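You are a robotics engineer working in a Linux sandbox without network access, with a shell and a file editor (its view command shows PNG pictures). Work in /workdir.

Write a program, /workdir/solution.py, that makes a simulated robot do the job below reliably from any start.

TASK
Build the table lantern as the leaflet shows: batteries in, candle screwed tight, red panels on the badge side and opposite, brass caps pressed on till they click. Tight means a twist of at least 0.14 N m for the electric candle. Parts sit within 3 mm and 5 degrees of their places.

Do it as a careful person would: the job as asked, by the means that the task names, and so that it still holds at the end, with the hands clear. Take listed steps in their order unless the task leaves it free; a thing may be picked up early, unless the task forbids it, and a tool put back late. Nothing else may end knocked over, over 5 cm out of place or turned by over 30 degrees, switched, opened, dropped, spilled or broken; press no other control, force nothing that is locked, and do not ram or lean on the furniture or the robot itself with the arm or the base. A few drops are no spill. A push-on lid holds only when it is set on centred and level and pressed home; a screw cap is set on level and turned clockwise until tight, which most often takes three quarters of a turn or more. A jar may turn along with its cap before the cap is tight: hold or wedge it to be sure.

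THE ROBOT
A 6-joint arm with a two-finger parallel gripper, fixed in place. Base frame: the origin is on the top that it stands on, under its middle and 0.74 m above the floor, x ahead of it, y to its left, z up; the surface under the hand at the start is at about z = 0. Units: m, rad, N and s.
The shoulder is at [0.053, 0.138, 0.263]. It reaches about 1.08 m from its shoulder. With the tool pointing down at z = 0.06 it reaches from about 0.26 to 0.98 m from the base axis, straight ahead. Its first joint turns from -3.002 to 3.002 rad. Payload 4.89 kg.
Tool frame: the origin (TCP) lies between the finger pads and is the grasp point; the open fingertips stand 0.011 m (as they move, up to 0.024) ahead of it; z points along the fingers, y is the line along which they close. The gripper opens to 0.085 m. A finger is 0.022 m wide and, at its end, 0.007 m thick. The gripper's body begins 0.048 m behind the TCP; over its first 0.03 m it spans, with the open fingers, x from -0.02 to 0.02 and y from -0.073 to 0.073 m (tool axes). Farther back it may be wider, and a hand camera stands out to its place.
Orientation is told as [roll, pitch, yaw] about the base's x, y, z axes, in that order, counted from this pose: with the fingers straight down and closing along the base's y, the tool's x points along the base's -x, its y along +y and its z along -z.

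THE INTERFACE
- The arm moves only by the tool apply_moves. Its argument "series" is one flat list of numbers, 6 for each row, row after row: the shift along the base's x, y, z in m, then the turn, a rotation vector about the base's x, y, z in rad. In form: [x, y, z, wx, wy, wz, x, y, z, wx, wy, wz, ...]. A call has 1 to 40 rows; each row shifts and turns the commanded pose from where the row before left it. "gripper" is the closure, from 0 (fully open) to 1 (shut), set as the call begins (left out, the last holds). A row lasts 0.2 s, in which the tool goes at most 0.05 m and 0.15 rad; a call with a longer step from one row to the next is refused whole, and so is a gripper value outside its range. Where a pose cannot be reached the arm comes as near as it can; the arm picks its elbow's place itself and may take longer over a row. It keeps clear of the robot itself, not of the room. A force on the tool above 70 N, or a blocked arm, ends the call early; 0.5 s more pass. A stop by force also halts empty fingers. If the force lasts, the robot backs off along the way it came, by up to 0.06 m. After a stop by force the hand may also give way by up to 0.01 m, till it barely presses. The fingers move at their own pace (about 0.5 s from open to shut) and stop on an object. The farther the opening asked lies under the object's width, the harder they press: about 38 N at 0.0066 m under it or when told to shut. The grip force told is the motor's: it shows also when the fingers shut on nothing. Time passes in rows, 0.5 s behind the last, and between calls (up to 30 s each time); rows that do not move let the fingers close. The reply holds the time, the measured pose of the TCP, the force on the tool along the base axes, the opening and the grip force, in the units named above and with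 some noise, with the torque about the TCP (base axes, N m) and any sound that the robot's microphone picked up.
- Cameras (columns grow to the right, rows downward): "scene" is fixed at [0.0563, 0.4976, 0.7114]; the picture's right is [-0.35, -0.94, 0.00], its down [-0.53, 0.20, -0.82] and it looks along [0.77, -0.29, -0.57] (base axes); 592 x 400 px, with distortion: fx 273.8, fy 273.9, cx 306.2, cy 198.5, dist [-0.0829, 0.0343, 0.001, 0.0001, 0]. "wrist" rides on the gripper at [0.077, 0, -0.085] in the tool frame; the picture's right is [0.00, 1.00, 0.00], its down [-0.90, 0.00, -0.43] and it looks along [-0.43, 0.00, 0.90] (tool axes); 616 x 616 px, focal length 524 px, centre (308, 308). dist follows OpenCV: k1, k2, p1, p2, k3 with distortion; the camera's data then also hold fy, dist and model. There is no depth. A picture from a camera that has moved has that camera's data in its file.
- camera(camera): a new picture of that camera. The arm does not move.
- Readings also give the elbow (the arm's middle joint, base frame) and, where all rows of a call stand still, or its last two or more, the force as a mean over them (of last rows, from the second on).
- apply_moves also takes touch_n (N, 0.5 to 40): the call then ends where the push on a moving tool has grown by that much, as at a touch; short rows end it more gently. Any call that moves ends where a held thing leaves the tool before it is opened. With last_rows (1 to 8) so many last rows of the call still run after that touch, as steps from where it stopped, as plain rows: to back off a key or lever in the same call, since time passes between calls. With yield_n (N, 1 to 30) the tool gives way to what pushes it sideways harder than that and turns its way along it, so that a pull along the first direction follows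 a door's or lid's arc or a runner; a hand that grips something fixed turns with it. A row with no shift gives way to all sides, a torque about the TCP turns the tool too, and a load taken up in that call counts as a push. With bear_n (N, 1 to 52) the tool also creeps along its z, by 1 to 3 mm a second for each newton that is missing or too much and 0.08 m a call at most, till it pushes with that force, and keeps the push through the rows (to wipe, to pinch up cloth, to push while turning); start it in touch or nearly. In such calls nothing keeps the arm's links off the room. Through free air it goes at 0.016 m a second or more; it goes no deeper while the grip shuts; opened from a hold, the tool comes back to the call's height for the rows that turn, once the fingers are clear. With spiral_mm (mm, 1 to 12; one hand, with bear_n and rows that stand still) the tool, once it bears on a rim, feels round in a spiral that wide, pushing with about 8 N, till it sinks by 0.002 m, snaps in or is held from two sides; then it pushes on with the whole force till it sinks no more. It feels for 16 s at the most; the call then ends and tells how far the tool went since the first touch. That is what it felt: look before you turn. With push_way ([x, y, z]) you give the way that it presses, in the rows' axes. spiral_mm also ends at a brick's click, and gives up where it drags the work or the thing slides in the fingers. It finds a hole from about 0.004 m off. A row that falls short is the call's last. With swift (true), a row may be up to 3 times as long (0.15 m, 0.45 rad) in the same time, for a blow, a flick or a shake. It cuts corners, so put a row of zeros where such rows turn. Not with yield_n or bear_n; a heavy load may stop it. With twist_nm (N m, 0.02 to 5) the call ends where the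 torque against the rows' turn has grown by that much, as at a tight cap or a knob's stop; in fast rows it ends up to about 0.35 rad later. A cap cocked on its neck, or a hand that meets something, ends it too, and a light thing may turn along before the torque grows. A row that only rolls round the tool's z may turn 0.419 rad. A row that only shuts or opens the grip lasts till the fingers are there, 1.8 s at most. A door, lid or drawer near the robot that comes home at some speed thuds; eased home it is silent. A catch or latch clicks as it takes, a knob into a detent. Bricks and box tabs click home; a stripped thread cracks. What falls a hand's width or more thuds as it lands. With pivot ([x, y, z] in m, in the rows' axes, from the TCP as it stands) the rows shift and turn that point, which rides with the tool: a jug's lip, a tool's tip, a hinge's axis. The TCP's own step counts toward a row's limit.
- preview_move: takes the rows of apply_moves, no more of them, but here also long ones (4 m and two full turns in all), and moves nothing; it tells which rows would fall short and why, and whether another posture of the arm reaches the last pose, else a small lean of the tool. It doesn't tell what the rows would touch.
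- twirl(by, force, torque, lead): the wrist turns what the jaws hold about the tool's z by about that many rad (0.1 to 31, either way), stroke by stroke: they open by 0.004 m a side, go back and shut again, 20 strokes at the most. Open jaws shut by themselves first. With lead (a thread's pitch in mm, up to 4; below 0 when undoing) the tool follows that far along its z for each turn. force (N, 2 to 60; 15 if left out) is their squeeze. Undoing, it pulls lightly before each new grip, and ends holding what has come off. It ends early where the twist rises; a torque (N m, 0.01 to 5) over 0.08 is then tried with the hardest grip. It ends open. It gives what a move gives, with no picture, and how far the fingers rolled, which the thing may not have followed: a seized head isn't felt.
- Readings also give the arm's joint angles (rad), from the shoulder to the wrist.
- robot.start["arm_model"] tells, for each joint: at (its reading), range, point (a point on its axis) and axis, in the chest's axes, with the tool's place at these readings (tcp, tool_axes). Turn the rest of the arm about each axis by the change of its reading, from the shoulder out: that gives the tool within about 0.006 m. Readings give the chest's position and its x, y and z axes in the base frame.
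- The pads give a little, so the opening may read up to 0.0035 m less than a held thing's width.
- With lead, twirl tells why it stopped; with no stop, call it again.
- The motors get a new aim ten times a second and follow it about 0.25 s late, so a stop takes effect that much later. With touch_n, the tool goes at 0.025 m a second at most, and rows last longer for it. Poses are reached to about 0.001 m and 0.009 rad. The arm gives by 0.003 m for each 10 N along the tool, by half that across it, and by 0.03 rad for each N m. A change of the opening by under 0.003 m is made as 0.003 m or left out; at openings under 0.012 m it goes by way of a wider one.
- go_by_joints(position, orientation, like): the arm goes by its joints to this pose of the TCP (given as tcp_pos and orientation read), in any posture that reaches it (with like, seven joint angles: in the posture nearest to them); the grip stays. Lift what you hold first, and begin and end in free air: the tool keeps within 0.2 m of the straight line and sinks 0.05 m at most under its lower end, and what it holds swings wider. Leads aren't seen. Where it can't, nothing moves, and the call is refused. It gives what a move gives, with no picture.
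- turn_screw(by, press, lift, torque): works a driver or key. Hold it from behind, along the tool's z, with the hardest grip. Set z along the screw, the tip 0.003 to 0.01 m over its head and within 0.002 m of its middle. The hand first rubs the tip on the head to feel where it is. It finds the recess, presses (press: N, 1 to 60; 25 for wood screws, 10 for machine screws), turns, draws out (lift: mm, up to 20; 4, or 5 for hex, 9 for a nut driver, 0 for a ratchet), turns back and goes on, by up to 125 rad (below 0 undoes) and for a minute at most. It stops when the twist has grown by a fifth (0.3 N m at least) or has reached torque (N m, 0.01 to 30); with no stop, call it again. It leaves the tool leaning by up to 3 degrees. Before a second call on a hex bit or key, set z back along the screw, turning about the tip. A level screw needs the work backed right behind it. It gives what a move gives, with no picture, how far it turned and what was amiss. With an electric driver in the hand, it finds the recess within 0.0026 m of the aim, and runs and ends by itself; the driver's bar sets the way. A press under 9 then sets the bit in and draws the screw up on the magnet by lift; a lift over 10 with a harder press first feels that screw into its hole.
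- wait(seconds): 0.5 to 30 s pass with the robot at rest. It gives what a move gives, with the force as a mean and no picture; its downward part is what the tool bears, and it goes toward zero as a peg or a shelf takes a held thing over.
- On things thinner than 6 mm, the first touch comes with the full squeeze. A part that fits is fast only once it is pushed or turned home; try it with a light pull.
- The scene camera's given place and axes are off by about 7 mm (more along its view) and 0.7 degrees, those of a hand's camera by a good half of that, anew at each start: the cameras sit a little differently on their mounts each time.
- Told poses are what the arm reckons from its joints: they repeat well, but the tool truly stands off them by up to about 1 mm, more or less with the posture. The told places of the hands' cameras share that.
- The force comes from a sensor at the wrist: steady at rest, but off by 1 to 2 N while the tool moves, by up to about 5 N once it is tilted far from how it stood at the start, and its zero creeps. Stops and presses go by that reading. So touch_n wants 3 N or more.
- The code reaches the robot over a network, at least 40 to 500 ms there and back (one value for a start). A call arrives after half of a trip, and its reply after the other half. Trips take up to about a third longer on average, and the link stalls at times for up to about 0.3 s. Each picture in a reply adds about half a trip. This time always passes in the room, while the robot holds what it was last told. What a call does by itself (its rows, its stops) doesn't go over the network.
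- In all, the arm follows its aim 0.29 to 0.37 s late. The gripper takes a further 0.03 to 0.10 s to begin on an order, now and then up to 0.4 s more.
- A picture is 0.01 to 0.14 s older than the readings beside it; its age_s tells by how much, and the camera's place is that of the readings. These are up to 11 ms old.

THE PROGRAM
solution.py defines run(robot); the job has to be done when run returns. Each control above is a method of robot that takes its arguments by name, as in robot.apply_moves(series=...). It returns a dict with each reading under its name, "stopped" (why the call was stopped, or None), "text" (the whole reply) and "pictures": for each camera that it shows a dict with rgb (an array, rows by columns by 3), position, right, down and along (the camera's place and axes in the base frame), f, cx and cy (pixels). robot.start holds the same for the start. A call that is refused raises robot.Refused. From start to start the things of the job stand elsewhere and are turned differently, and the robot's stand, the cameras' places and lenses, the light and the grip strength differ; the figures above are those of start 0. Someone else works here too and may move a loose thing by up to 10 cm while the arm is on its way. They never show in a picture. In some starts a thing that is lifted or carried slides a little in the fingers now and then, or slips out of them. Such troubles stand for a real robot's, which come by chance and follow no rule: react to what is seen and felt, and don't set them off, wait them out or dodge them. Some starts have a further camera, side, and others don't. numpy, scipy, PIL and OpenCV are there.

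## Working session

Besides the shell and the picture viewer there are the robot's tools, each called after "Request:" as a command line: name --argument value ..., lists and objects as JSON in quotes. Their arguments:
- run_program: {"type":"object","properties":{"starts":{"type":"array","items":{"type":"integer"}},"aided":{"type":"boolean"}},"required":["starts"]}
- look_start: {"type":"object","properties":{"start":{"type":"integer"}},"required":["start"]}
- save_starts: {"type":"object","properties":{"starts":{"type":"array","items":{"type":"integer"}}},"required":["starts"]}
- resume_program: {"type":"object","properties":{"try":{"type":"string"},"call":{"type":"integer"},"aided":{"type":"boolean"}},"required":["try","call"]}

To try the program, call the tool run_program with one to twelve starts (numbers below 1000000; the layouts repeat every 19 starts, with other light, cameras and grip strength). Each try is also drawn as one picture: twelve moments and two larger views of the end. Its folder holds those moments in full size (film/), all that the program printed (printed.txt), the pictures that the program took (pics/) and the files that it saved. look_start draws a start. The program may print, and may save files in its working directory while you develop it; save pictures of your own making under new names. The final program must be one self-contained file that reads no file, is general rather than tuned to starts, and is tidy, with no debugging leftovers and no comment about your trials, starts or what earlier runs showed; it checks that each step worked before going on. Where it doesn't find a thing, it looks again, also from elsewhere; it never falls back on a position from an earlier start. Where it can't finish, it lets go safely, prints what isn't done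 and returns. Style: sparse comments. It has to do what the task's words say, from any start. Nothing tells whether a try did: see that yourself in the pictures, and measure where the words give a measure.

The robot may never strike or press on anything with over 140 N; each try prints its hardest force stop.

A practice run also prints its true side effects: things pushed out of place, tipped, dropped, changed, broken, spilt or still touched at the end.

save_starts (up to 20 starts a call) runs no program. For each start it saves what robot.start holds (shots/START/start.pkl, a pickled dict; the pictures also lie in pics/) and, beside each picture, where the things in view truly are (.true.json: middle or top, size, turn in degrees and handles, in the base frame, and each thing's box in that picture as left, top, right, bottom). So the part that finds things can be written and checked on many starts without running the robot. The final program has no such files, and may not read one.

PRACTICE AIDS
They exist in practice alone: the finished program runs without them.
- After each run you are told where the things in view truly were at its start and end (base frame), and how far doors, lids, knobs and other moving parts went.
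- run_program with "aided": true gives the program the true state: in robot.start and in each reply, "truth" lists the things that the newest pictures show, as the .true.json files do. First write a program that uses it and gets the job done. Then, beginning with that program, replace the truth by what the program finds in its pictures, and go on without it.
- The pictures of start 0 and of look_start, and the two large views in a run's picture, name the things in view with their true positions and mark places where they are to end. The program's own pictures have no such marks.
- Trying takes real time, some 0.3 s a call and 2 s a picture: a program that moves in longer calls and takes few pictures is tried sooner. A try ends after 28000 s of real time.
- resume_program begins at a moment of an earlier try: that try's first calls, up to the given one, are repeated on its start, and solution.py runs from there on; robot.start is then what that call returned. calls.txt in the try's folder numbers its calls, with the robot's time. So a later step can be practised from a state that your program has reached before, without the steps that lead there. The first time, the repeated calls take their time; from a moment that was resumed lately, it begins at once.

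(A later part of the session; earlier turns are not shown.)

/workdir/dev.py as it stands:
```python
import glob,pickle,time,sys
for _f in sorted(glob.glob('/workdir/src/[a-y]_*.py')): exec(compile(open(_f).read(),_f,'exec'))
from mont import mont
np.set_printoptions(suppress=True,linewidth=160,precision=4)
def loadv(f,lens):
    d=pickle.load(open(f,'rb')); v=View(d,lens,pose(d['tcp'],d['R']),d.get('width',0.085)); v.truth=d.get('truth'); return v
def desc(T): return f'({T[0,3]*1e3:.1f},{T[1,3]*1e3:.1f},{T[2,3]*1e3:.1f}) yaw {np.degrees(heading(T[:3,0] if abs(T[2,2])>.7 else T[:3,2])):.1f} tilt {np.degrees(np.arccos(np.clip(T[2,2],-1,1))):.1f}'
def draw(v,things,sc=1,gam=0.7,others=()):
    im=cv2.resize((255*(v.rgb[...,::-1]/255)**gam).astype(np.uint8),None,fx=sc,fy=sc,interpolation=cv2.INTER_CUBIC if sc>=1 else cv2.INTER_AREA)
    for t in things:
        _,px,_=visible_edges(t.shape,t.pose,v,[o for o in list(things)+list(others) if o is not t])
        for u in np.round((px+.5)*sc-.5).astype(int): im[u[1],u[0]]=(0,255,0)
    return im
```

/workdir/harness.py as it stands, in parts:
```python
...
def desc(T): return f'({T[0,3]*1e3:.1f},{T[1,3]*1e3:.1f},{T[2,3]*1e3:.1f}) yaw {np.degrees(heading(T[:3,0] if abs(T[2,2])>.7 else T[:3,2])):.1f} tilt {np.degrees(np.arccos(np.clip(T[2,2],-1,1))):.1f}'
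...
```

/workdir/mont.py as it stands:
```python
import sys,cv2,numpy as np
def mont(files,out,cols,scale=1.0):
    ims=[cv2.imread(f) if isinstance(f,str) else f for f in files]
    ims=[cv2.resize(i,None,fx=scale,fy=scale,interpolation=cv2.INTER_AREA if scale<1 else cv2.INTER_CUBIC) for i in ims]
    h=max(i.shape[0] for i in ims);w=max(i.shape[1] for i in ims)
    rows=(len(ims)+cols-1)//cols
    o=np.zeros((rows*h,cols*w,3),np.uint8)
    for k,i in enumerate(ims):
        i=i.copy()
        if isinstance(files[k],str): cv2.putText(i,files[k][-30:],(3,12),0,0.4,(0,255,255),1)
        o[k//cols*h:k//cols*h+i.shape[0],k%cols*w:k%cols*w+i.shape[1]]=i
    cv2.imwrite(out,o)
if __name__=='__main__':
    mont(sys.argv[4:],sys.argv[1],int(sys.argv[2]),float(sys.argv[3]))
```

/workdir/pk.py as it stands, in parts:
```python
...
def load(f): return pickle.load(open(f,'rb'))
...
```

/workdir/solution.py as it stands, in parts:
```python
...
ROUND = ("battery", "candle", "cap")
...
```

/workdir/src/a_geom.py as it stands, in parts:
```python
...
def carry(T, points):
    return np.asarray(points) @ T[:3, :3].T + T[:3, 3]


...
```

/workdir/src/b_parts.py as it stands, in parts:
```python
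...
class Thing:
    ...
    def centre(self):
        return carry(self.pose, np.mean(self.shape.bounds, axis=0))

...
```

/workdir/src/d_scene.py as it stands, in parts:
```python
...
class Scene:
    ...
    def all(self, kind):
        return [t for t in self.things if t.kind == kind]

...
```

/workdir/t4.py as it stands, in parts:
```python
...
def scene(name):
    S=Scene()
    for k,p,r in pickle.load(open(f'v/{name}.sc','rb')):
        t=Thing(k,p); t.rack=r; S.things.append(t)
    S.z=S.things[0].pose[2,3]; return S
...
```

```bash
cd /workdir && cat src/g_grips.py t7.py t4.py
```

```text
# ---------------------------------------------------------------- choosing grips

ROUND = ("battery", "candle", "cap")
WIDTHS = {"battery": 14, "candle": 48, "cap": 18, "post": 18, "panel": 5, "strip": 5, "frame": 14}
STANDOFF = 0.065


class Grip:
    """The tool's pose in a part's frame, with the fingertips so many mm past a point of the part."""

    def __init__(self, point, frame, tilt, width, depth, cost):
        axes = rot(frame) @ rot(EY * tilt) @ DOWN
        self.width, self.cost = width * MM, cost
        self.tool = pose(np.array(point) * MM + axes[:, 2] * (depth * MM - fingertip(self.width)), axes)


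def both_ways(*values):
    return [s * v for v in values for s in (1, -1)]


def low_depth(tilt, radius):
    """How far slanted fingertips can go past the axis of a lying part before they meet the table."""
    return (radius - 1.3 - 11 * abs(np.cos(tilt))) / abs(np.sin(tilt))


def grips(thing):
    kind, width, none = thing.kind, WIDTHS[thing.kind], np.zeros(3)
    tilts, slants = [0] + both_ways(0.2, 0.4, 0.6, 0.85), both_ways(0.8, 1.0, 1.2, 1.4, PI / 2, 1.9, 2.3)
    quarters = np.arange(4)[:, None] * PI / 2 * EZ
    if kind == "battery" and thing.upright:
        found = [Grip(41 * EZ, none, t, width, 12 - 8 * abs(t), abs(t)) for t in tilts]
    elif kind == "battery":
        found = [Grip(40 * EZ, none, t, width, low_depth(t, 7), abs(t - 0.9) / 2) for t in slants[2:]]
    elif kind == "candle" and thing.upright:
        found = [Grip(52 * EZ, none, t, width, 16, abs(t)) for t in tilts]
    elif kind == "candle":
        found = [Grip(44 * EZ, none, t, width, 14, abs(t - 0.7) / 3) for t in both_ways(0.6) + slants]
    elif kind == "cap" and thing.upright:
        found = [Grip((2 + 11 * abs(np.sin(t))) * EZ, none, t, width, 0, abs(t)) for t in tilts]
    elif kind == "cap":
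        found = [Grip((5.5 + 4.5 * abs(t) if abs(t) < 1.6 else 6) * EZ, none, t, width, low_depth(t, 9),
                      abs(abs(t) - 1.25) + 0.4 * (t < 0)) for t in slants]
        found += [Grip(10.4 * EZ, EX * PI / 2, t, 21, low_depth(t, 9), 1 + abs(np.cos(t))) for t in slants]
    elif kind == "post" and thing.upright:
        found = [Grip(150 * EZ, q, t, width, 19, abs(t)) for q in quarters for t in tilts]
    elif kind == "post":
        found = [Grip(120 * EZ, q, t, width, low_depth(t, 9), abs(t - 0.9) / 2) for q in quarters for t in slants]
    else:
        height, depth = {"panel": (102, 10), "strip": (30, 8), "frame": (45, 14)}[kind]
        found = [Grip((aside, 0, height), q, t, width, depth, abs(t) + abs(aside) / 40)
                 for q in quarters[::2] for t in tilts for aside in (0, -18, 18)]
    return sorted(found, key=lambda grip: grip.cost)


def likes(kind, T):
    """The poses in which a part looks and fits as in this one."""
    if kind in ROUND and abs(T[2, 2]) < 0.5:
        across = unit(np.cross(T[:3, 2], EZ))
        T = pose(T[:3, 3], np.c_[np.cross(across, T[:3, 2]), across, T[:3, 2]])
        return [T @ turned(EZ, half + roll) for half in (0, PI) for roll in ((0, -0.3, 0.3) if kind == "candle" else (0,))]
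    count = 24 if kind in ROUND else 1 if kind == "post" else 2
    return [T @ turned(EZ, 2 * PI * k / count) for k in range(count)]


def backed(T, distance):
    return shifted(T, -distance * T[:3, 2])


def awkwardness(space, T, *others):
    """Grows as the room between T and the other poses gets tight or the arm nears the ends of its reach."""
    gap = space.gap(T)
    for other in others:
        gap = min(gap, space.gap(T, other)) if gap > 0.0008 else gap
    if gap <= 0.0008:
        return np.inf
    q = joints_for(T)
    return 100 * max(0.006 - gap, 0) + np.maximum(0.25 - np.minimum(q - JOINT_LOW, JOINT_HIGH - q), 0).sum()


class Planner:
    """Chooses how to take a part so that it can also be put where it has to go."""

    def __init__(self, part, others, floor):
        self.part, self.others, self.floor = part, others, floor
        self.grips = grips(part)

    def taking(self, T, grip):
        """The cost of this grip on the part at T, the part's pose as gripped and the opening to come with."""
        kind, best = self.part.kind, (np.inf, None, None)
        for spare in (0.016, 0.009):
            space = Space(self.others + [Thing(kind, T)], self.floor, grip.width + spare)
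            for P in likes(kind, T) if kind in ROUND else [T]:
                tool = P @ grip.tool
                cost = awkwardness(space, tool, backed(tool, STANDOFF)) + abs(tool[2, 1])
                if cost < best[0] and joints_for(shifted(tool, 0.032 * EZ)) is not None:
                    best = (cost, P, space.width)
                if best[0] < 0.06:
                    return best
        return best

    def putting(self, goal, rise, grip_tool, width):
        """The cost of lowering the part by so much onto the goal, and the part's pose there."""
        space, best = Space(self.others, self.floor, width + 0.008), (np.inf, None)
        for P in likes(self.part.kind, goal):
            tool = P @ grip_tool
            cost = awkwardness(space, tool, shifted(tool, rise * EZ), backed(tool, 0.05))
            if cost < best[0]:
                best = (cost, P)
            if cost < 0.01:
                break
        return best

    def move(self, T, goal, rise, known=None):
        """The best grip from T to the goal: cost, grip, the part's pose as gripped, opening."""
        best, known = (np.inf, None, None, None), {} if known is None else known
        for grip in self.grips:
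            if grip.cost >= best[0]:
                break
            cost, P, opening = self.taking(T, grip)
            if grip.cost + cost < best[0]:
                if grip not in known:
                    known[grip] = self.putting(goal, rise, grip.tool, grip.width)[0]
                best = min(best, (grip.cost + cost + known[grip], grip, P, opening), key=lambda option: option[0])
        return best

    def free_spots(self):
        """Roomy spots on the part of the table that the things stand on, the best first."""
        corners = np.concatenate([carry(t.pose, t.shape.cloud) for t in self.others])[:, :2]
        hull = cv2.convexHull(corners.astype(np.float32))
        grid = np.mgrid[WORK_AREA[0][0]:WORK_AREA[1][0]:0.02, WORK_AREA[0][1]:WORK_AREA[1][1]:0.02].reshape(2, -1).T
        spots = np.array([(*p, self.floor) for p in grid if cv2.pointPolygonTest(hull, tuple(p), True) > 0.02])
        low, high = (np.min([t.shape.distance(carry(inverse(t.pose), spots + h * EZ)) for t in self.others], axis=0)
                     for h in (0.01, 0.2))
        merit = 2 * np.minimum(low, 0.07) + np.minimum(high, 0.18) - 0.3 * np.abs(np.hypot(*spots[:, :2].T) - 0.68)
        chosen = []
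        for k in np.argsort(-merit):
            if low[k] > self.part.shape.radius + 0.012 and all(np.linalg.norm(spots[k] - s) > 0.09 for s in chosen):
                chosen.append(spots[k])
        return chosen[:5]

    def laid_at(self, spot, yaw):
        """The part's pose if it rested as it does now, but turned and at that spot."""
        part = self.part
        rest = min(RESTS[part.kind], key=lambda T: abs(T[2, 2] - part.pose[2, 2]))
        middle = carry(rest, np.mean(part.shape.bounds, axis=0))
        return level(*spot, yaw) @ pose(-middle * (1, 1, 0)) @ rest

    def detour(self, goal, rise):
        """A place on the table from which the part can go to the goal, and the move to that place."""
        known = {}
        for spot in self.free_spots():
            places = [self.laid_at(spot, yaw) for yaw in np.arange(12) * PI / 6]
            costs = [self.move(T, goal, rise, known)[0] for T in places]
            for k in np.argsort(costs)[:np.isfinite(costs).sum()]:
                first = self.move(self.part.pose, places[k], 0.03)
                if first[1]:
                    return places[k], first
        return None, (np.inf, None, None, None)

    def leaflet_aside(self, leaflet, goal, rise):
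        """The nearest place for the leaflet at which it no longer bars the way, or None."""
        rest = [t for t in self.others if t is not leaflet]
        _, grip, P, opening = Planner(self.part, rest, self.floor).move(self.part.pose, goal, rise)
        if grip is None:
            return None
        points = np.concatenate([carry(t.pose, t.shape.cloud) for t in rest + [self.part]])

        def room(T):
            return leaflet.shape.distance(carry(inverse(T), points)).min()

        top, need = pose(0.149 * EY), min(room(leaflet.pose) - 0.001, 0.008)
        steps = itertools.product(np.arange(-5, 6) * 0.03, np.arange(-5, 1) * 0.02, np.arange(-3, 4) * 0.13)
        for x, y, yaw in sorted(steps, key=lambda s: np.linalg.norm(np.multiply(s, (1, 1, 0.15)))):
            T = leaflet.pose @ top @ level(x, y, 0, yaw) @ inverse(top)
            moved = [Thing("leaflet", T)]
            if Space(moved, self.floor - 1, opening).gap(P @ grip.tool) > 0.008:
                if all(room(S) > need for S in between(leaflet.pose, T, 4)[::-1]):
                    if Planner(self.part, rest + moved, self.floor).move(self.part.pose, goal, rise)[1]:
                        return T
        return None
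from t4 import *
SEATS=[('battery',pose((x*.00835,0,.035)),.06) for x in (-1,1)]+[('candle',pose((0,0,.042)),.055)]+[('post',level(a*.058,b*.058,.014,k*PI/2),.06) for k,(a,b) in enumerate(CORNERS)]
SEATS+=[(n,turned(EZ,k*PI/2)@level(0,-.058,z),r) for n,z,r in (('panel',.035,.181),('strip',.147,.069)) for k in range(4)]+[('frame',pose((0,0,.185)),.031)]+[('cap',pose((a*.058,b*.058,.1992)),.03) for a,b in CORNERS]
for f in sorted(glob.glob('v/*.sc')):
    S=scene(f[2:-3]); base=S.things[0]; o=f[6:-3]; t0=time.time()
    for kind,seat,rise in SEATS:
        p=max([t for t in S.all(kind) if t.seat is None],key=lambda t:np.hypot(*t.pose[:2,3]))
        pl=Planner(p,S.but(p),S.z); G=base.pose@seat
        c=pl.move(p.pose,G,rise)[0]; o+=f' {kind[:2]}{c:.1f}'
        if c==np.inf:
            if kind in ROUND+('frame',):
                T,m=pl.detour(G,rise); o+=f'(D{m[0]:.1f})'; c=m[0]
            if c==np.inf and S.all('leaflet'):
                L=S.all('leaflet')[0]; T=pl.leaflet_aside(L,G,rise)
                o+='(FAIL)' if T is None else f'(L{desc(inverse(L.pose)@T)[:-9]})'
                if T is not None: L.pose=T
        p.pose,p.seat=G,seat
    print(o,f'{time.time()-t0:.0f}s',flush=True)
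from dev import *
def scene(name):
    S=Scene()
    for k,p,r in pickle.load(open(f'v/{name}.sc','rb')):
        t=Thing(k,p); t.rack=r; S.things.append(t)
    S.z=S.things[0].pose[2,3]; return S
if __name__=='__main__':
    S=scene('006_start22')
    print(len(hand_balls(85)),len(hand_balls(0)))
    sp=Space(S.things,S.z,0.03)
    A=pose((.795,-.66,.12),DOWN);B=pose((.545,-.21,.14),rot(EZ*-1)@DOWN)
    t=time.time(); print(sp.gap(A),sp.gap(B),time.time()-t, joints_for(A))
    A=pose((.795,-.5,.12),DOWN)
    t=time.time(); r=sp.route(A,B); print(np.array([tool_at(q)[:3,3] for q in r]),time.time()-t)
    q=joints_for(B); print(np.abs(tool_at(q)-B).max())
```

```bash
cd /workdir && cat x2.py; echo ------; cat x3.py; cat ed.py raw.sh sv.py
```

```text
def plan(w, thing, goal, lift, drop):
    best = (np.inf,)
    for g in sorted(grips(thing), key=lambda g: g.cost):
        if g.cost >= best[0]: break
        ow = min(g.width + 0.016, OPEN)
        sp = Space(w.scene.things, w.scene.z - 0.005, ow)
        picks = [P @ g.tool for P in (likes(thing.kind, thing.pose) if thing.kind in ROUND else [thing.pose])]
        c1, P = min(((awkwardness(P, sp.gap(backed(P, 0.07), P)) + (np.inf if joints_for(shifted(P, lift*EZ)) is None else 0), P) for P in picks), key=lambda o: o[0])
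        if g.cost + c1 >= best[0]: continue
        sp = Space(w.scene.but(thing), w.scene.z, g.width + 0.008)
        c2, Q = min(((awkwardness(G @ g.tool, sp.gap(shifted(G @ g.tool, drop*EZ), G @ g.tool, backed(G @ g.tool, 0.05))), G) for G in likes(thing.kind, goal)), key=lambda o: o[0])
        if g.cost + c1 + c2 < best[0]: best = (g.cost + c1 + c2, g, P, Q, ow)
    log('plan', best[0], diff(best[1].tool), joints_for(best[2]), joints_for(best[3] @ best[1].tool))
    return best[1:]
def pick(w, thing, g, P, ow, lift, squeeze=None):
    arm = w.arm
    thing.pose = P @ inverse(g.tool)
    arm.grip(ow)
    w.go(backed(P, 0.07))
    v = w.snap()
    if thing.rack is None:
        f = fit(thing.shape, thing.pose, [v], (0.004, 0.004, 0, 0, 0, 0.1 if thing.kind == 'frame' or not thing.upright else 0), w.scene.but(thing))
    else:
        f = fit(thing.shape, thing.pose, [v], (0.001, 0.001, 0.0003, 0.01, 0.003, 0.01), w.scene.but(thing), thing.pose, 0.002)
    log('prepick', diff(inverse(thing.pose) @ f.pose), f.score, f.count)
    thing.pose = f.pose
    P = thing.pose @ g.tool
    arm.follow(straight(arm.aim, backed(P, 0.06)) + straight(backed(P, 0.06), backed(P, 0.006), 0.02) + straight(backed(P, 0.006), P, 0.003))
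    arm.grip(0 if squeeze is None else g.width - squeeze)
    w.held, w.hold = thing, inverse(arm.tool) @ thing.pose
    log('gripped', arm.width, diff(w.hold @ g.tool), arm.force)
    e = w.hold @ g.tool
    w.hold = pose(e[:3, 3] * (1, 0, 1), rot(rotvec(e[:3, :3]) * EY)) @ inverse(g.tool)
    arm.shift(0.025 * EZ, 0.005)
    arm.shift((lift - 0.025) * EZ)
    thing.rack = None
def hover(w, G, h):
    arm = w.arm; rel = inverse(w.base.pose) @ G
    w.go(shifted(G @ inverse(w.hold), (h + 0.03) * EZ))
    arm.shift(-0.03 * EZ, 0.008)
    v = w.snap(); w.held.pose = arm.tool @ w.hold
    f = fit(w.base.shape, w.base.pose, [v], (0.002, 0.002, 0.0002, 0, 0, 0.01), w.scene.but(w.base), reach=0.002)
    log('base', diff(inverse(w.base.pose) @ f.pose), f.score, f.count)
    k = fit(w.held.shape, w.held.pose, [v], (0.001, 0.0005, 0.0003, 0.004, 0.02, 0.004), w.scene.but(w.held), arm.tool, reach=0.002)
    log('held', diff(inverse(arm.tool) @ k.pose @ inverse(w.hold)), 'foot', (k.pose - w.held.pose)[:3, 3] * 1e3, k.score, k.count)
    w.hold = inverse(arm.tool) @ k.pose
    return f.pose @ rel
def release(w, g, back=0.05):
    arm = w.arm
    w.held.pose = arm.tool @ w.hold
    log('released at', diff(inverse(w.base.pose) @ w.held.pose))
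    w.held = None
    arm.grip(g.width + 0.008)
    arm.fly(straight(arm.aim, backed(arm.tool, back), 0.02))
def put(w, thing, rel, depth, lift, firm, spiral=3):
    arm = w.arm
    g, P, G, ow = plan(w, thing, w.base.pose @ rel, lift, depth + 0.035)
    pick(w, thing, g, P, ow, lift)
    G = hover(w, G, depth + 0.005)
    T = G @ inverse(w.hold)
    at = lambda: inverse(G) @ arm.tool @ w.hold
    a, b = shifted(T, (depth + 0.002) * EZ), shifted(T, (depth - 0.01) * EZ)
    s = arm.follow(straight(arm.aim, a, 0.002) + straight(a, b, 0.002), touch_n=10)
    log('enter', bool(s), diff(at()), arm.force)
    if at()[2, 3] > depth - 0.0015:
        w.snap()
        arm.follow([arm.aim] * 2, bear_n=15, spiral_mm=spiral)
        log('spiral', diff(at()), arm.force)
    s = arm.shift(-(at()[2, 3] + 0.015) * EZ, 0.005, touch_n=firm)
    log('home', bool(s), diff(at()), arm.force)
    release(w, g)
    w.snap()
------
def plan(w, thing, goal, lift, drop):
    best = (np.inf,)
    for g in sorted(grips(thing), key=lambda g: g.cost):
        if g.cost >= best[0]: break
        ow = min(g.width + 0.016, OPEN)
        sp = Space(w.scene.things, w.scene.z - 0.005, ow)
        picks = [P @ g.tool for P in (likes(thing.kind, thing.pose) if thing.kind in ROUND else [thing.pose])]
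        c1, P = min(((awkwardness(P, sp.gap(backed(P, 0.07), P)) + (np.inf if joints_for(shifted(P, lift*EZ)) is None else 0), P) for P in picks), key=lambda o: o[0])
        if g.cost + c1 >= best[0]: continue
        sp = Space(w.scene.but(thing), w.scene.z, g.width + 0.008)
        c2, Q = min(((awkwardness(G @ g.tool, sp.gap(shifted(G @ g.tool, drop*EZ), G @ g.tool, backed(G @ g.tool, 0.05))), G) for G in likes(thing.kind, goal)), key=lambda o: o[0])
        if g.cost + c1 + c2 < best[0]: best = (g.cost + c1 + c2, g, P, Q, ow)
    log('plan', best[0], diff(best[1].tool), joints_for(best[2]), joints_for(best[3] @ best[1].tool))
    return best[1:]
def pick(w, thing, g, P, ow, lift, squeeze=None):
    arm = w.arm
    thing.pose = P @ inverse(g.tool)
    arm.grip(ow)
    w.go(backed(P, 0.07))
    v = w.snap()
    if thing.rack is None:
        f = fit(thing.shape, thing.pose, [v], (0.004, 0.004, 0, 0, 0, 0.1 if thing.kind == 'frame' or not thing.upright else 0), w.scene.but(thing))
    else:
        f = fit(thing.shape, thing.pose, [v], (0.001, 0.001, 0.0003, 0.01, 0.003, 0.01), w.scene.but(thing), thing.pose, 0.002)
    log('prepick', diff(inverse(thing.pose) @ f.pose), f.score, f.count)
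    thing.pose = f.pose
    P = thing.pose @ g.tool
    arm.follow(straight(arm.aim, backed(P, 0.06)) + straight(backed(P, 0.06), backed(P, 0.006), 0.02) + straight(backed(P, 0.006), P, 0.003))
    arm.grip(0 if squeeze is None else g.width - squeeze)
    w.held, w.hold = thing, inverse(arm.tool) @ thing.pose
    log('gripped', arm.width, diff(w.hold @ g.tool), arm.force)
    e = w.hold @ g.tool
    w.hold = pose(e[:3, 3] * (1, 0, 1), rot(rotvec(e[:3, :3]) * EY)) @ inverse(g.tool)
    arm.shift(0.025 * EZ, 0.005)
    arm.shift((lift - 0.025) * EZ)
    thing.rack = None
def hover(w, G, h):
    arm = w.arm; rel = inverse(w.base.pose) @ G
    w.go(shifted(G @ inverse(w.hold), (h + 0.03) * EZ))
    arm.shift(-0.03 * EZ, 0.008)
    v = w.snap(); w.held.pose = arm.tool @ w.hold
    f = fit(w.base.shape, w.base.pose, [v], (0.002, 0.002, 0.0002, 0, 0, 0.01), w.scene.but(w.base), reach=0.002)
    log('base', diff(inverse(w.base.pose) @ f.pose), f.score, f.count)
    k = fit(w.held.shape, w.held.pose, [v], (0.001, 0.0005, 0.0003, 0.004, 0.02, 0.004), w.scene.but(w.held), arm.tool, reach=0.002)
    log('held', diff(inverse(arm.tool) @ k.pose @ inverse(w.hold)), 'foot', (k.pose - w.held.pose)[:3, 3] * 1e3, k.score, k.count)
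    w.hold = inverse(arm.tool) @ k.pose
    return f.pose @ rel
def release(w, g, back=0.05):
    arm = w.arm
    w.held.pose = arm.tool @ w.hold
    log('released at', diff(inverse(w.base.pose) @ w.held.pose))
    w.held = None
    arm.grip(g.width + 0.008)
    arm.fly(straight(arm.aim, backed(arm.tool, back), 0.02))
def put(w, thing, rel, depth, lift, firm, spiral=3):
    arm = w.arm
    g, P, G, ow = plan(w, thing, w.base.pose @ rel, lift, depth + 0.035)
    pick(w, thing, g, P, ow, lift)
    G = hover(w, G, depth + 0.005)
    T = G @ inverse(w.hold)
    at = lambda: inverse(G) @ arm.tool @ w.hold
    a, b = shifted(T, (depth + 0.002) * EZ), shifted(T, (depth - 0.01) * EZ)
    s = arm.follow(straight(arm.aim, a, 0.002) + straight(a, b, 0.002), touch_n=10)
    log('enter', bool(s), diff(at()), arm.force)
    if at()[2, 3] > depth - 0.0015:
        w.snap()
        arm.follow([arm.aim] * 2, bear_n=15, spiral_mm=spiral)
        log('spiral', diff(at()), arm.force)
    s = arm.shift(-(at()[2, 3] + 0.015) * EZ, 0.005, touch_n=firm)
    log('home', bool(s), diff(at()), arm.force)
    release(w, g)
    w.snap()
def run(robot):
    w = Worker(Counted(robot)); restore(w, STATE); arm = w.arm; arm.lose_track()
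    for thing, (a, b) in list(zip(w.scene.all('cap'), CORNERS))[1::2]:
        g, P, G, ow = plan(w, thing, w.base.pose @ pose((a*0.058, b*0.058, 0.2)), 0.04, 0.04)
        pick(w, thing, g, P, ow, 0.04)
        G = hover(w, G, 0.012)
        T = G @ inverse(w.hold)
        at = lambda: inverse(G) @ arm.tool @ w.hold
        A, B = shifted(T, 0.01 * EZ), shifted(T, -0.008 * EZ)
        s = arm.follow(straight(arm.aim, A, 0.002) + straight(A, B, 0.0015), touch_n=8)
        log('enter', bool(s), diff(at()), arm.force)
        w.snap()
        release(w, g); w.snap()
        arm.grip(0)
        top = carry(G, (0, 0, 0.021))
        w.go(pose(top + (fingertip(0) + 0.012) * EZ, DOWN)); w.snap()
        arm.shift(-0.02*EZ, 0.001, touch_n=4)
        log('top', (arm.tool[2, 3] - fingertip(0) - w.scene.z) * 1e3 - 200)
        for k in range(12):
            arm.shift(-0.002*EZ, 0.001)
            log('press', (arm.tool[2, 3] - fingertip(0) - w.scene.z) * 1e3 - 200, arm.force)
            if arm.force[2] > 48: break
        arm.fly(straight(arm.aim, shifted(arm.tool, 0.04*EZ), 0.01)); w.snap()
def edit(f,*pairs):
    f='/workdir/'+f; s=open(f).read()
    for a,b in pairs:
        assert s.count(a)==1,(f,a,s.count(a))
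        s=s.replace(a,b)
    open(f,'w').write(s)
def swap(f,start,end,new):
    f='/workdir/'+f; s=open(f).read(); a=s.index(start); b=s.index(end,a+1) if end else len(s)
    open(f,'w').write(s[:a]+new+s[b:])
#!/bin/bash
# raw.sh run from to
awk -v a=$2 -v b=$3 '$1>=a && $1<=b' runs/$1*/raw.txt | sed -E "s/joints allow a turn about the tool's z of: \[[^]]*\]//; s/ +/ /g; s/\[ /[/g; s/the force on the tool changed by as much as was asked; the commanded pose now lies on the row's line, as far along as the tool got/TOUCH/g; s/, /,/g; s/ None \|/|/; s/0\. 0\. 0\. *\]/]/; s/^([0-9]+) apply/\1/" | awk -F'|' '{ if (length($2)>12 && index($1, substr($2,3,30))>0) print $1; else print $0 }'
"""sv.py run call[:x0,y0,size] ... [-o overlay]"""
from dev import *
def loadview(run,n,lens=None):
    d=pickle.load(open(glob.glob(f'/workdir/runs/{run}*/v{int(n):03d}.pkl')[0],'rb')); s=d['state']
    if lens is None: lens=Lens(); lens.error=np.array(s['err']); lens.cast=np.array(s['cast'],np.float32)
    T=d['told']; v=View(dict(rgb=cv2.imdecode(d['jpg'],1),position=T[:3,3],right=T[:3,0],down=T[:3,1],along=T[:3,2],f=d['f'],cx=d['mid'][0]+.5,cy=d['mid'][1]+.5),lens,d['tool'],d['width'])
    v.things=[]; v.truth=d['truth']; v.state=s
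    for k,x in enumerate(s['things']):
        t=Thing(x['kind'],None); t.__dict__.update({a:np.array(b) if isinstance(b,list) else b for a,b in x.items()}); v.things.append(t)
        if k==s['held']: t.pose=v.tool@np.array(s['hold']); v.held=t
    return v
if __name__=='__main__':
    a=[x for x in sys.argv[2:] if x[0]!='-']; ims=[]; run=sys.argv[1]
    S=616 if len(a)<=2 else 420 if len(a)<=6 else 320
    for x in a:
        if '/' in x: run,x=x.split('/')
        n,_,c=x.partition(':'); v=loadview(run,n)
        x0,y0,sz=map(int,c.split(',')) if c else (0,0,616); sc=S/sz
        im=draw(v,v.things if '-o' in sys.argv else [],sc)[int(y0*sc):int(y0*sc)+S,int(x0*sc):int(x0*sc)+S]
        im=cv2.resize(im,(S,S)); cv2.putText(im,n,(4,16),0,.6,(0,255,255),2); ims.append(im)
    mont(ims,'v/a.png',min(len(ims),2 if len(a)==4 else 3 if len(a)<=6 else 4),1)
```

```bash
cd /workdir && cat dev.py t6.py; ls runs v/*.sc; ls runs/016_start22; cat start0/pics/*scene*.json | head -c 600; ls shots/1 shots/1/pics; python3 -c "
import json;d=json.load(open('shots/1/pics/000_scene.true.json'));print(json.dumps(d)[:1500])"
```

```text
import glob,pickle,time,sys
for _f in sorted(glob.glob('/workdir/src/[a-y]_*.py')): exec(compile(open(_f).read(),_f,'exec'))
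from mont import mont
np.set_printoptions(suppress=True,linewidth=160,precision=4)
def loadv(f,lens):
    d=pickle.load(open(f,'rb')); v=View(d,lens,pose(d['tcp'],d['R']),d.get('width',0.085)); v.truth=d.get('truth'); return v
def desc(T): return f'({T[0,3]*1e3:.1f},{T[1,3]*1e3:.1f},{T[2,3]*1e3:.1f}) yaw {np.degrees(heading(T[:3,0] if abs(T[2,2])>.7 else T[:3,2])):.1f} tilt {np.degrees(np.arccos(np.clip(T[2,2],-1,1))):.1f}'
def draw(v,things,sc=1,gam=0.7,others=()):
    im=cv2.resize((255*(v.rgb[...,::-1]/255)**gam).astype(np.uint8),None,fx=sc,fy=sc,interpolation=cv2.INTER_CUBIC if sc>=1 else cv2.INTER_AREA)
    for t in things:
        _,px,_=visible_edges(t.shape,t.pose,v,[o for o in list(things)+list(others) if o is not t])
        for u in np.round((px+.5)*sc-.5).astype(int): im[u[1],u[0]]=(0,255,0)
    return im
from sv import *
rng=np.random.default_rng(0)
def check(v,part,hold,width):
    tool=v.tool; others=[t for t in v.things if t is not part]; T=tool@hold
    pads=tool@pose((0,0,fingertip(width)-0.01))
    found=fit(part.shape,T,[v],(0.001,0.0005,0.0003,0.004,0.02,0.004),others,pads,0.002)
    poses=[pads@turned(EY,a)@inverse(pads)@T for a in np.linspace(-0.3,0.3,31)]
    slid=[fit(part.shape,P,[v],(0.004,0.0005,0.004,0.004,0.05,0.004),others,pads,0.002) for P in likeliest(part.shape,poses,[v],others,0.012,0.001,(tool[:3,0],tool[:3,2]))[:4]]
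    return found,max(slid,key=lambda f:f.score)
for run,n in (('010',45),('010',60),('011',76),('010',76),('010',91),('010',125),('013',140),('013',170),('015',202),('015',232),('015',264),('016',279),('016',312)):
    v=loadview(run,n); p=v.held; hold=np.array(v.state['hold']); w=grips(p)[0].width
    f0,b0=check(v,p,hold,w); hold=inverse(v.tool)@f0.pose
    o=f'{p.kind} {f0.score:.2f} n={f0.count} free {b0.score:.2f} '
    def err(f): 
        d=v.tool[:3,:3].T@(f.pose-f0.pose)[:3,3]*1e3; return f'({d[0]:.1f},{d[2]:.1f},{1e3*(v.tool[:3,1]@rotvec(f.pose[:3,:3]@f0.pose[:3,:3].T)):.0f})'
    o+=err(b0)+' |'
    for dx,dz,a in ((0,-0.003,0),(0,-0.008,0),(0.003,0,0),(0,-0.002,0.1)):
        t=time.time(); f,b=check(v,p,pose((dx,0,dz),rot(EY*a))@hold,w); o+=f' {f.score:.2f}{err(f)}/{b.score:.2f}{err(b)}'
    print(o,round(time.time()-t,1))
v/005_start0.sc
v/005_start12.sc
v/005_start17.sc
v/005_start4.sc
v/006_start19.sc
v/006_start22.sc
v/006_start26.sc
v/006_start28.sc
v/006_start32.sc
v/006_start35.sc

runs:
002_start1
003_start1
004_start1
005_start0
005_start12
005_start17
005_start4
006_start19
006_start22
006_start26
006_start28
006_start32
006_start35
007_start22
008_start22
009_start22
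010_start22
011_start22
012_start22
013_start22
014_start4
015_start22
016_start22
calls.txt
film
film.png
log.txt
pics
printed.txt
raw.txt
solution.py
v272.pkl
v279.pkl
v281.pkl
v284.pkl
v287.pkl
v302.pkl
v305.pkl
v312.pkl
v314.pkl
v317.pkl
v320.pkl
v335.pkl
{"position": [0.0563, 0.4976, 0.7114], "right": [-0.3516, -0.9362, 0.0], "down": [-0.5315, 0.1996, -0.8232], "along": [0.7707, -0.2894, -0.5677], "f": 273.8, "cx": 306.2, "cy": 198.5, "fy": 273.9, "dist": [-0.0829, 0.0343, 0.001, 0.0001, 0], "model": "radial", "age_s": 0.09}shots/1:
pics
start.pkl

shots/1/pics:
000_scene.json
000_scene.png
000_scene.true.json
000_side.json
000_side.png
000_side.true.json
000_wrist.json
000_wrist.png
000_wrist.true.json
{"time_s": 0.0, "things": [{"name": "lantern base", "centre": [0.68, -0.32, 0.048], "size": [0.156, 0.156, 0.055], "yaw": 90.0, "tilt": 0, "foot_top_z": [0.02, 0.075], "box": [284, 184, 383, 269]}, {"name": "lantern battery", "centre": [0.893, 0.029, 0.045], "size": [0.014, 0.014, 0.05], "yaw": -117.0, "tilt": 0, "foot_top_z": [0.02, 0.071], "box": [254, 118, 261, 135]}, {"name": "lantern battery", "centre": [0.862, -0.25, 0.045], "size": [0.014, 0.014, 0.05], "yaw": 68.0, "tilt": 0, "foot_top_z": [0.02, 0.071], "box": [339, 153, 346, 172]}, {"name": "grooved post", "centre": [0.59, -0.148, 0.122], "size": [0.018, 0.018, 0.194], "yaw": 90.0, "tilt": 0, "foot_top_z": [0.025, 0.219], "box": [225, 148, 248, 221]}, {"name": "grooved post", "centre": [0.59, -0.092, 0.122], "size": [0.018, 0.018, 0.194], "yaw": 180.0, "tilt": 0, "foot_top_z": [0.025, 0.219], "box": [201, 138, 228, 212]}, {"name": "grooved post", "centre": [0.59, -0.038, 0.122], "size": [0.018, 0.018, 0.194], "yaw": 90.0, "tilt": 0, "foot_top_z": [0.025, 0.219], "box": [179, 131, 208, 202]}, {"name": "grooved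 post", "centre": [0.59, 0.017, 0.122], "size": [0.018, 0.018, 0.194], "yaw": 0.0, "tilt": 0, "foot_top_z": [0.025, 0.219], "box": [159, 123, 190, 194]}, {"name": "red paper panel", "centre": [0.63, -0.665, 0.08], "size": [0.107, 0.005, 0.112], "yaw": 180.0, "tilt": 3, "foot_top_z": [0.024, 0.136], "box": [501, 259, 541, 344]}, {"name": "lattice strip", "centre": [0.795, -0.662, 0.043], "size": [0.107, 0.005, 0.
```

View /workdir/start0/pics/000_scene.png

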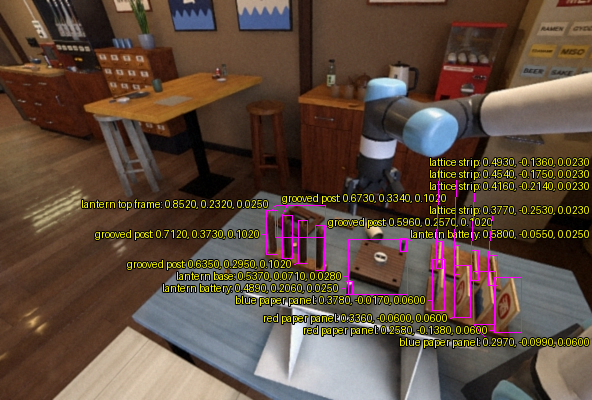

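```bash
cd /workdir && cat > t8.py <<'E'
from t4 import *
def top(S,f):
    im=np.full((750,600,3),255,np.uint8)
    P=lambda p:(int((p[0]-0.0)*550),int((0.55-p[1])*550))
    for i,t in enumerate(S.things):
        c=carry(t.pose,t.shape.cloud)[:,:2]; h=cv2.convexHull(np.array([P(p) for p in c],np.int32))
        cv2.polylines(im,[h],True,(0,0,200) if t.kind in ROUND else (0,0,0)); 
        if t.kind in ROUND+('base','frame','leaflet','holder') or 'rack' in t.kind: cv2.putText(im,f'{i}{t.kind[:5]}',P(t.centre),0,.4,(200,0,0))
    return im
ims=[top(scene(n),None) for n in ('005_start12','005_start4','006_start19','006_start22')]
mont(ims,'v/a.png',4,0.75)
E
python3 t8.py
```

```text
(no output)
```

View /workdir/v/a.png

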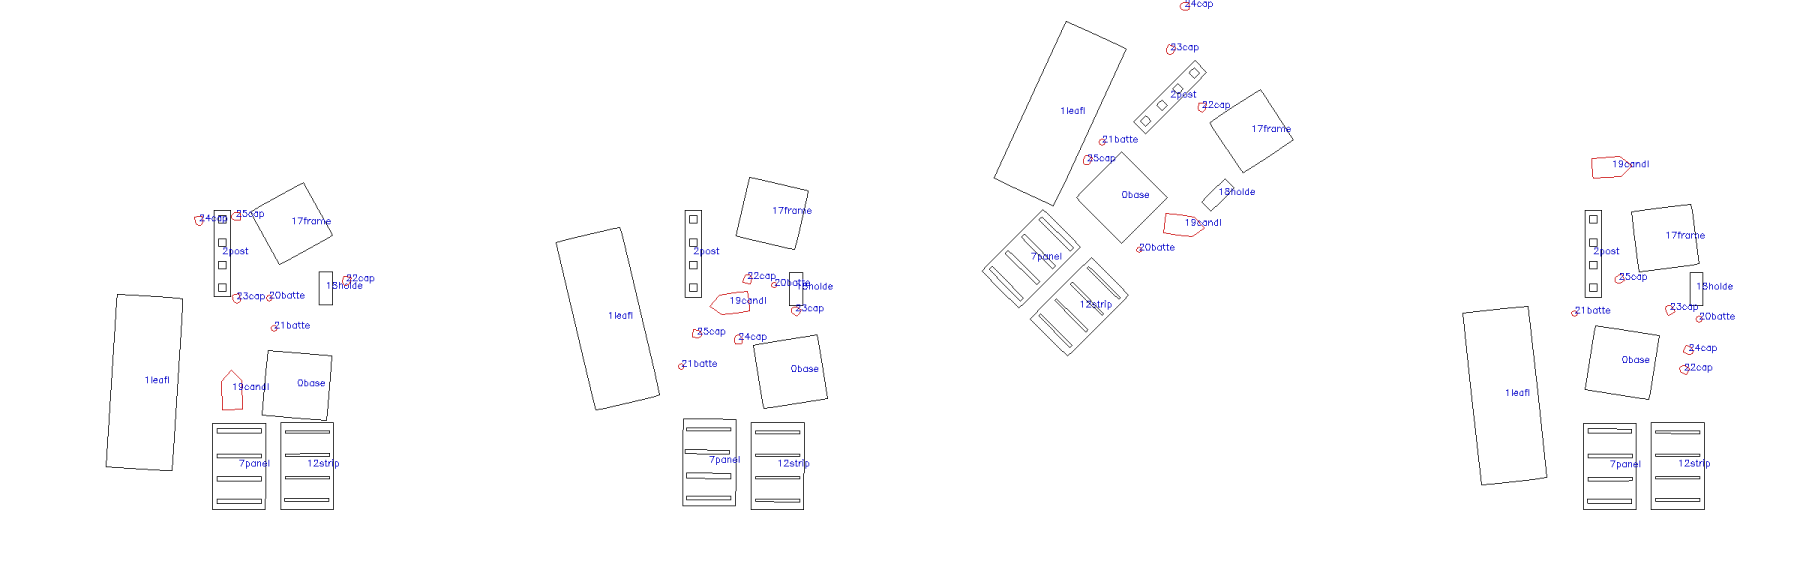

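```bash
cd /workdir && python3 -c "
import json,glob,collections
for s in range(19):
    T={}
    for f in glob.glob(f'shots/{s}/pics/*.true.json'):
        for t in json.load(open(f))['things']: T[(t['name'],tuple(t['centre']))]=t
    c=collections.Counter(k[0] for k in T)
    if s==1: print(c); print([t for t in T.values() if 'cap' in t['name'] or 'candle' in t['name'] or 'leaf' in t['name'] or 'rack' in t['name']])
    print(s,len(T),[ (t['centre'][:2],t['yaw']) for t in T.values() if t['name']=='lantern base' or 'leaf' in t['name']])
"; cat x1.py | head -30; grep -n "\.sc" t*.py d*.py
```

```text
0 16 [([0.537, 0.071], 45.0)]
Counter({'grooved post': 4, 'lattice strip': 4, 'lantern battery': 2, 'red paper panel': 2, 'blue paper panel': 2, 'lantern base': 1, 'lantern top frame': 1})
[]
1 16 [([0.68, -0.32], 90.0)]
2 16 [([0.694, -0.346], -115.0)]
3 16 [([0.66, -0.329], 171.0)]
4 16 [([0.826, -0.351], -171.0)]
5 16 [([0.613, -0.31], -173.0)]
6 16 [([0.736, -0.372], 68.0)]
7 16 [([0.764, -0.286], 29.0)]
8 16 [([0.683, -0.299], 142.0)]
9 16 [([0.664, -0.369], -115.0)]
10 16 [([0.615, -0.355], 99.0)]
11 16 [([0.668, -0.306], -162.0)]
12 16 [([0.721, -0.385], 85.0)]
13 16 [([0.606, -0.343], -36.0)]
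14 16 [([0.741, -0.263], -72.0)]
15 16 [([0.67, -0.324], 72.0)]
16 16 [([0.716, -0.311], 26.0)]
17 16 [([0.56, -0.365], -99.0)]
18 16 [([0.678, -0.339], 89.0)]
def run(robot):
    w = Worker(Counted(robot))
    w.take_stock()
    save(w)
t1.py:11:    c.sort(key=lambda f:-f.score)
t1.py:12:    print(' ',[round(f.score,2) for f in c],desc(c[0].pose),time.time()-t)
t1.py:15:    print('  cal',desc(f.pose),f.score,lens.error[:3,3]*1e3,rotvec(lens.error[:3,:3])*1e3)
t1.py:20:        print('  ',k,[round(f.score,2) for f in c],desc(max(c,key=lambda f:f.score).pose),round(time.time()-t,1))
t2.py:12:    c.sort(key=lambda f:-f.score)
t2.py:18:    print(d[-7:],[ (t['centre'],t['yaw']) for t in bs[0].truth if t['name']=='lantern base'],desc(f.pose),round(f.score,2),(lens.error[:3,3]*1e3).round(1),(rotvec(lens.error[:3,:3])*1e3).round(1),np.exp(lens.cast).round())
t3.py:11:        f=S.find_flat(k,P); S.add_found(k,f,1); o+=f' {k} {[round(x.score,2) for x in f[:2]]}'
t3.py:15:        f=S.find_flat(k,P); S.add_found(k,f,1); o+=f' {k} {[round(x.score,2) for x in f[:2]]}'
t3.py:19:        sc=[[ (round(x.score,2),'U' if t_.upright else 'L') for x in f if x.pose is t_.pose][0] for t_ in a]
t3.py:20:        rest=[round(x.score,2) for x in f if all(np.linalg.norm(Thing(k,x.pose).centre-t_.centre)>0.01 or x.pose[:3,2]@t_.pose[:3,2]<0.9 for t_ in a)]
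t3.py:23:    pickle.dump([(t.kind,t.pose,t.rack) for t in S.things],open('v/'+os.path.basename(d)+'.sc','wb'))
t4.py:4:    for k,p,r in pickle.load(open(f'v/{name}.sc','rb')):
t6.py:9:    return found,max(slid,key=lambda f:f.score)
t6.py:13:    o=f'{p.kind} {f0.score:.2f} n={f0.count} free {b0.score:.2f} '
t6.py:18:        t=time.time(); f,b=check(v,p,pose((dx,0,dz),rot(EY*a))@hold,w); o+=f' {f.score:.2f}{err(f)}/{b.score:.2f}{err(b)}'
t7.py:4:for f in sorted(glob.glob('v/*.sc')):
```

```bash
cd /workdir && cat > t9.py <<'E'
from t4 import *
for f in sorted(glob.glob('v/*.sc')):
    S=scene(f[2:-3]); print(f[6:-3],[desc(t.pose)[:-9] for k in ('base','leaflet','frame','strip rack') for t in S.all(k)], np.round([t.centre[:2] for k in ROUND for t in S.all(k)],2).tolist())
E
python3 t9.py
```

```text
start0 ['(537.6,70.7,0.7) yaw 44.9', '(851.8,231.3,0.7) yaw 33.3', '(434.6,-194.5,0.7) yaw 45.0'] [[0.58, -0.06], [0.49, 0.21], [0.69, 0.0], [0.69, 0.53], [0.44, 0.16], [0.66, 0.43], [0.73, 0.29]]
start12 ['(720.4,-384.6,20.1) yaw 85.1', '(446.0,-383.5,20.1) yaw 86.4', '(706.6,7.7,20.1) yaw 119.0', '(744.7,-579.8,20.1) yaw 90.0'] [[0.65, -0.17], [0.66, -0.25], [0.56, -0.4], [0.84, -0.13], [0.57, -0.17], [0.48, 0.01], [0.57, 0.03]]
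start17 ['(559.8,-365.2,20.8) yaw 81.0', '(436.8,-275.7,20.8) yaw 89.2', '(714.8,136.6,20.8) yaw 145.3', '(744.7,-573.9,20.8) yaw 90.1'] [[0.69, -0.12], [0.68, -0.27], [0.76, -0.29], [0.64, -0.25], [0.61, -0.21], [0.5, -0.21], [0.38, -0.03]]
start4 ['(825.5,-351.5,21.0) yaw 9.0', '(476.0,-200.7,21.0) yaw 103.2', '(781.4,32.3,21.0) yaw 76.9', '(794.1,-580.3,21.0) yaw 89.9'] [[0.79, -0.14], [0.56, -0.34], [0.68, -0.19], [0.72, -0.13], [0.84, -0.2], [0.7, -0.27], [0.6, -0.26]]
start19 ['(537.7,70.9,-0.0) yaw 44.9', '(474.7,234.6,-0.0) yaw 65.2', '(852.2,231.7,-0.0) yaw 33.3', '(434.9,-194.1,-0.0) yaw 45.0'] [[0.58, -0.06], [0.49, 0.21], [0.69, 0.0], [0.73, 0.29], [0.66, 0.43], [0.69, 0.53], [0.45, 0.16]]
start22 ['(659.9,-329.3,21.2) yaw 171.0', '(470.4,-398.6,21.2) yaw 96.3', '(764.1,-26.8,21.2) yaw 97.3', '(794.6,-580.0,21.2) yaw 90.1'] [[0.85, -0.22], [0.54, -0.21], [0.64, 0.15], [0.81, -0.35], [0.77, -0.2], [0.82, -0.3], [0.65, -0.13]]
start26 ['(764.8,-285.8,17.5) yaw 29.3', '(463.7,-368.2,17.5) yaw 92.1', '(773.7,50.0,17.5) yaw 78.1', '(796.2,-580.3,17.5) yaw 90.1'] [[0.75, -0.09], [0.49, -0.12], [0.58, -0.37], [0.69, -0.07], [0.71, -0.12], [0.87, -0.08], [0.41, -0.12]]
start28 ['(665.2,-369.1,19.8) yaw 64.9', '(478.5,-178.9,19.8) yaw 96.7', '(673.8,35.0,19.8) yaw 81.2', '(746.3,-580.1,19.8) yaw 90.1'] [[0.82, -0.44], [0.8, 0.04], [0.7, -0.14], [0.57, -0.24], [0.81, -0.26], [0.62, -0.22], [0.52, 0.11]]
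start32 ['(605.8,-342.6,20.4) yaw 143.6', '(475.7,-439.8,20.4) yaw 88.8', '(694.3,43.0,20.4) yaw 91.9', '(744.5,-579.4,20.4) yaw 90.0'] [[0.75, -0.16], [0.75, -0.35], [0.79, -0.24], [0.78, -0.08], [0.54, 0.05], [0.54, 0.1], [0.48, -0.01]]
start35 ['(716.1,-310.3,19.2) yaw 25.7', '(472.6,-388.8,19.2) yaw 100.2', '(796.7,94.0,19.2) yaw 62.1', '(794.7,-579.0,19.2) yaw 90.0'] [[0.79, -0.06], [0.65, 0.12], [0.53, 0.12], [0.69, -0.17], [0.65, -0.15], [0.85, -0.29], [0.71, -0.11]]
```

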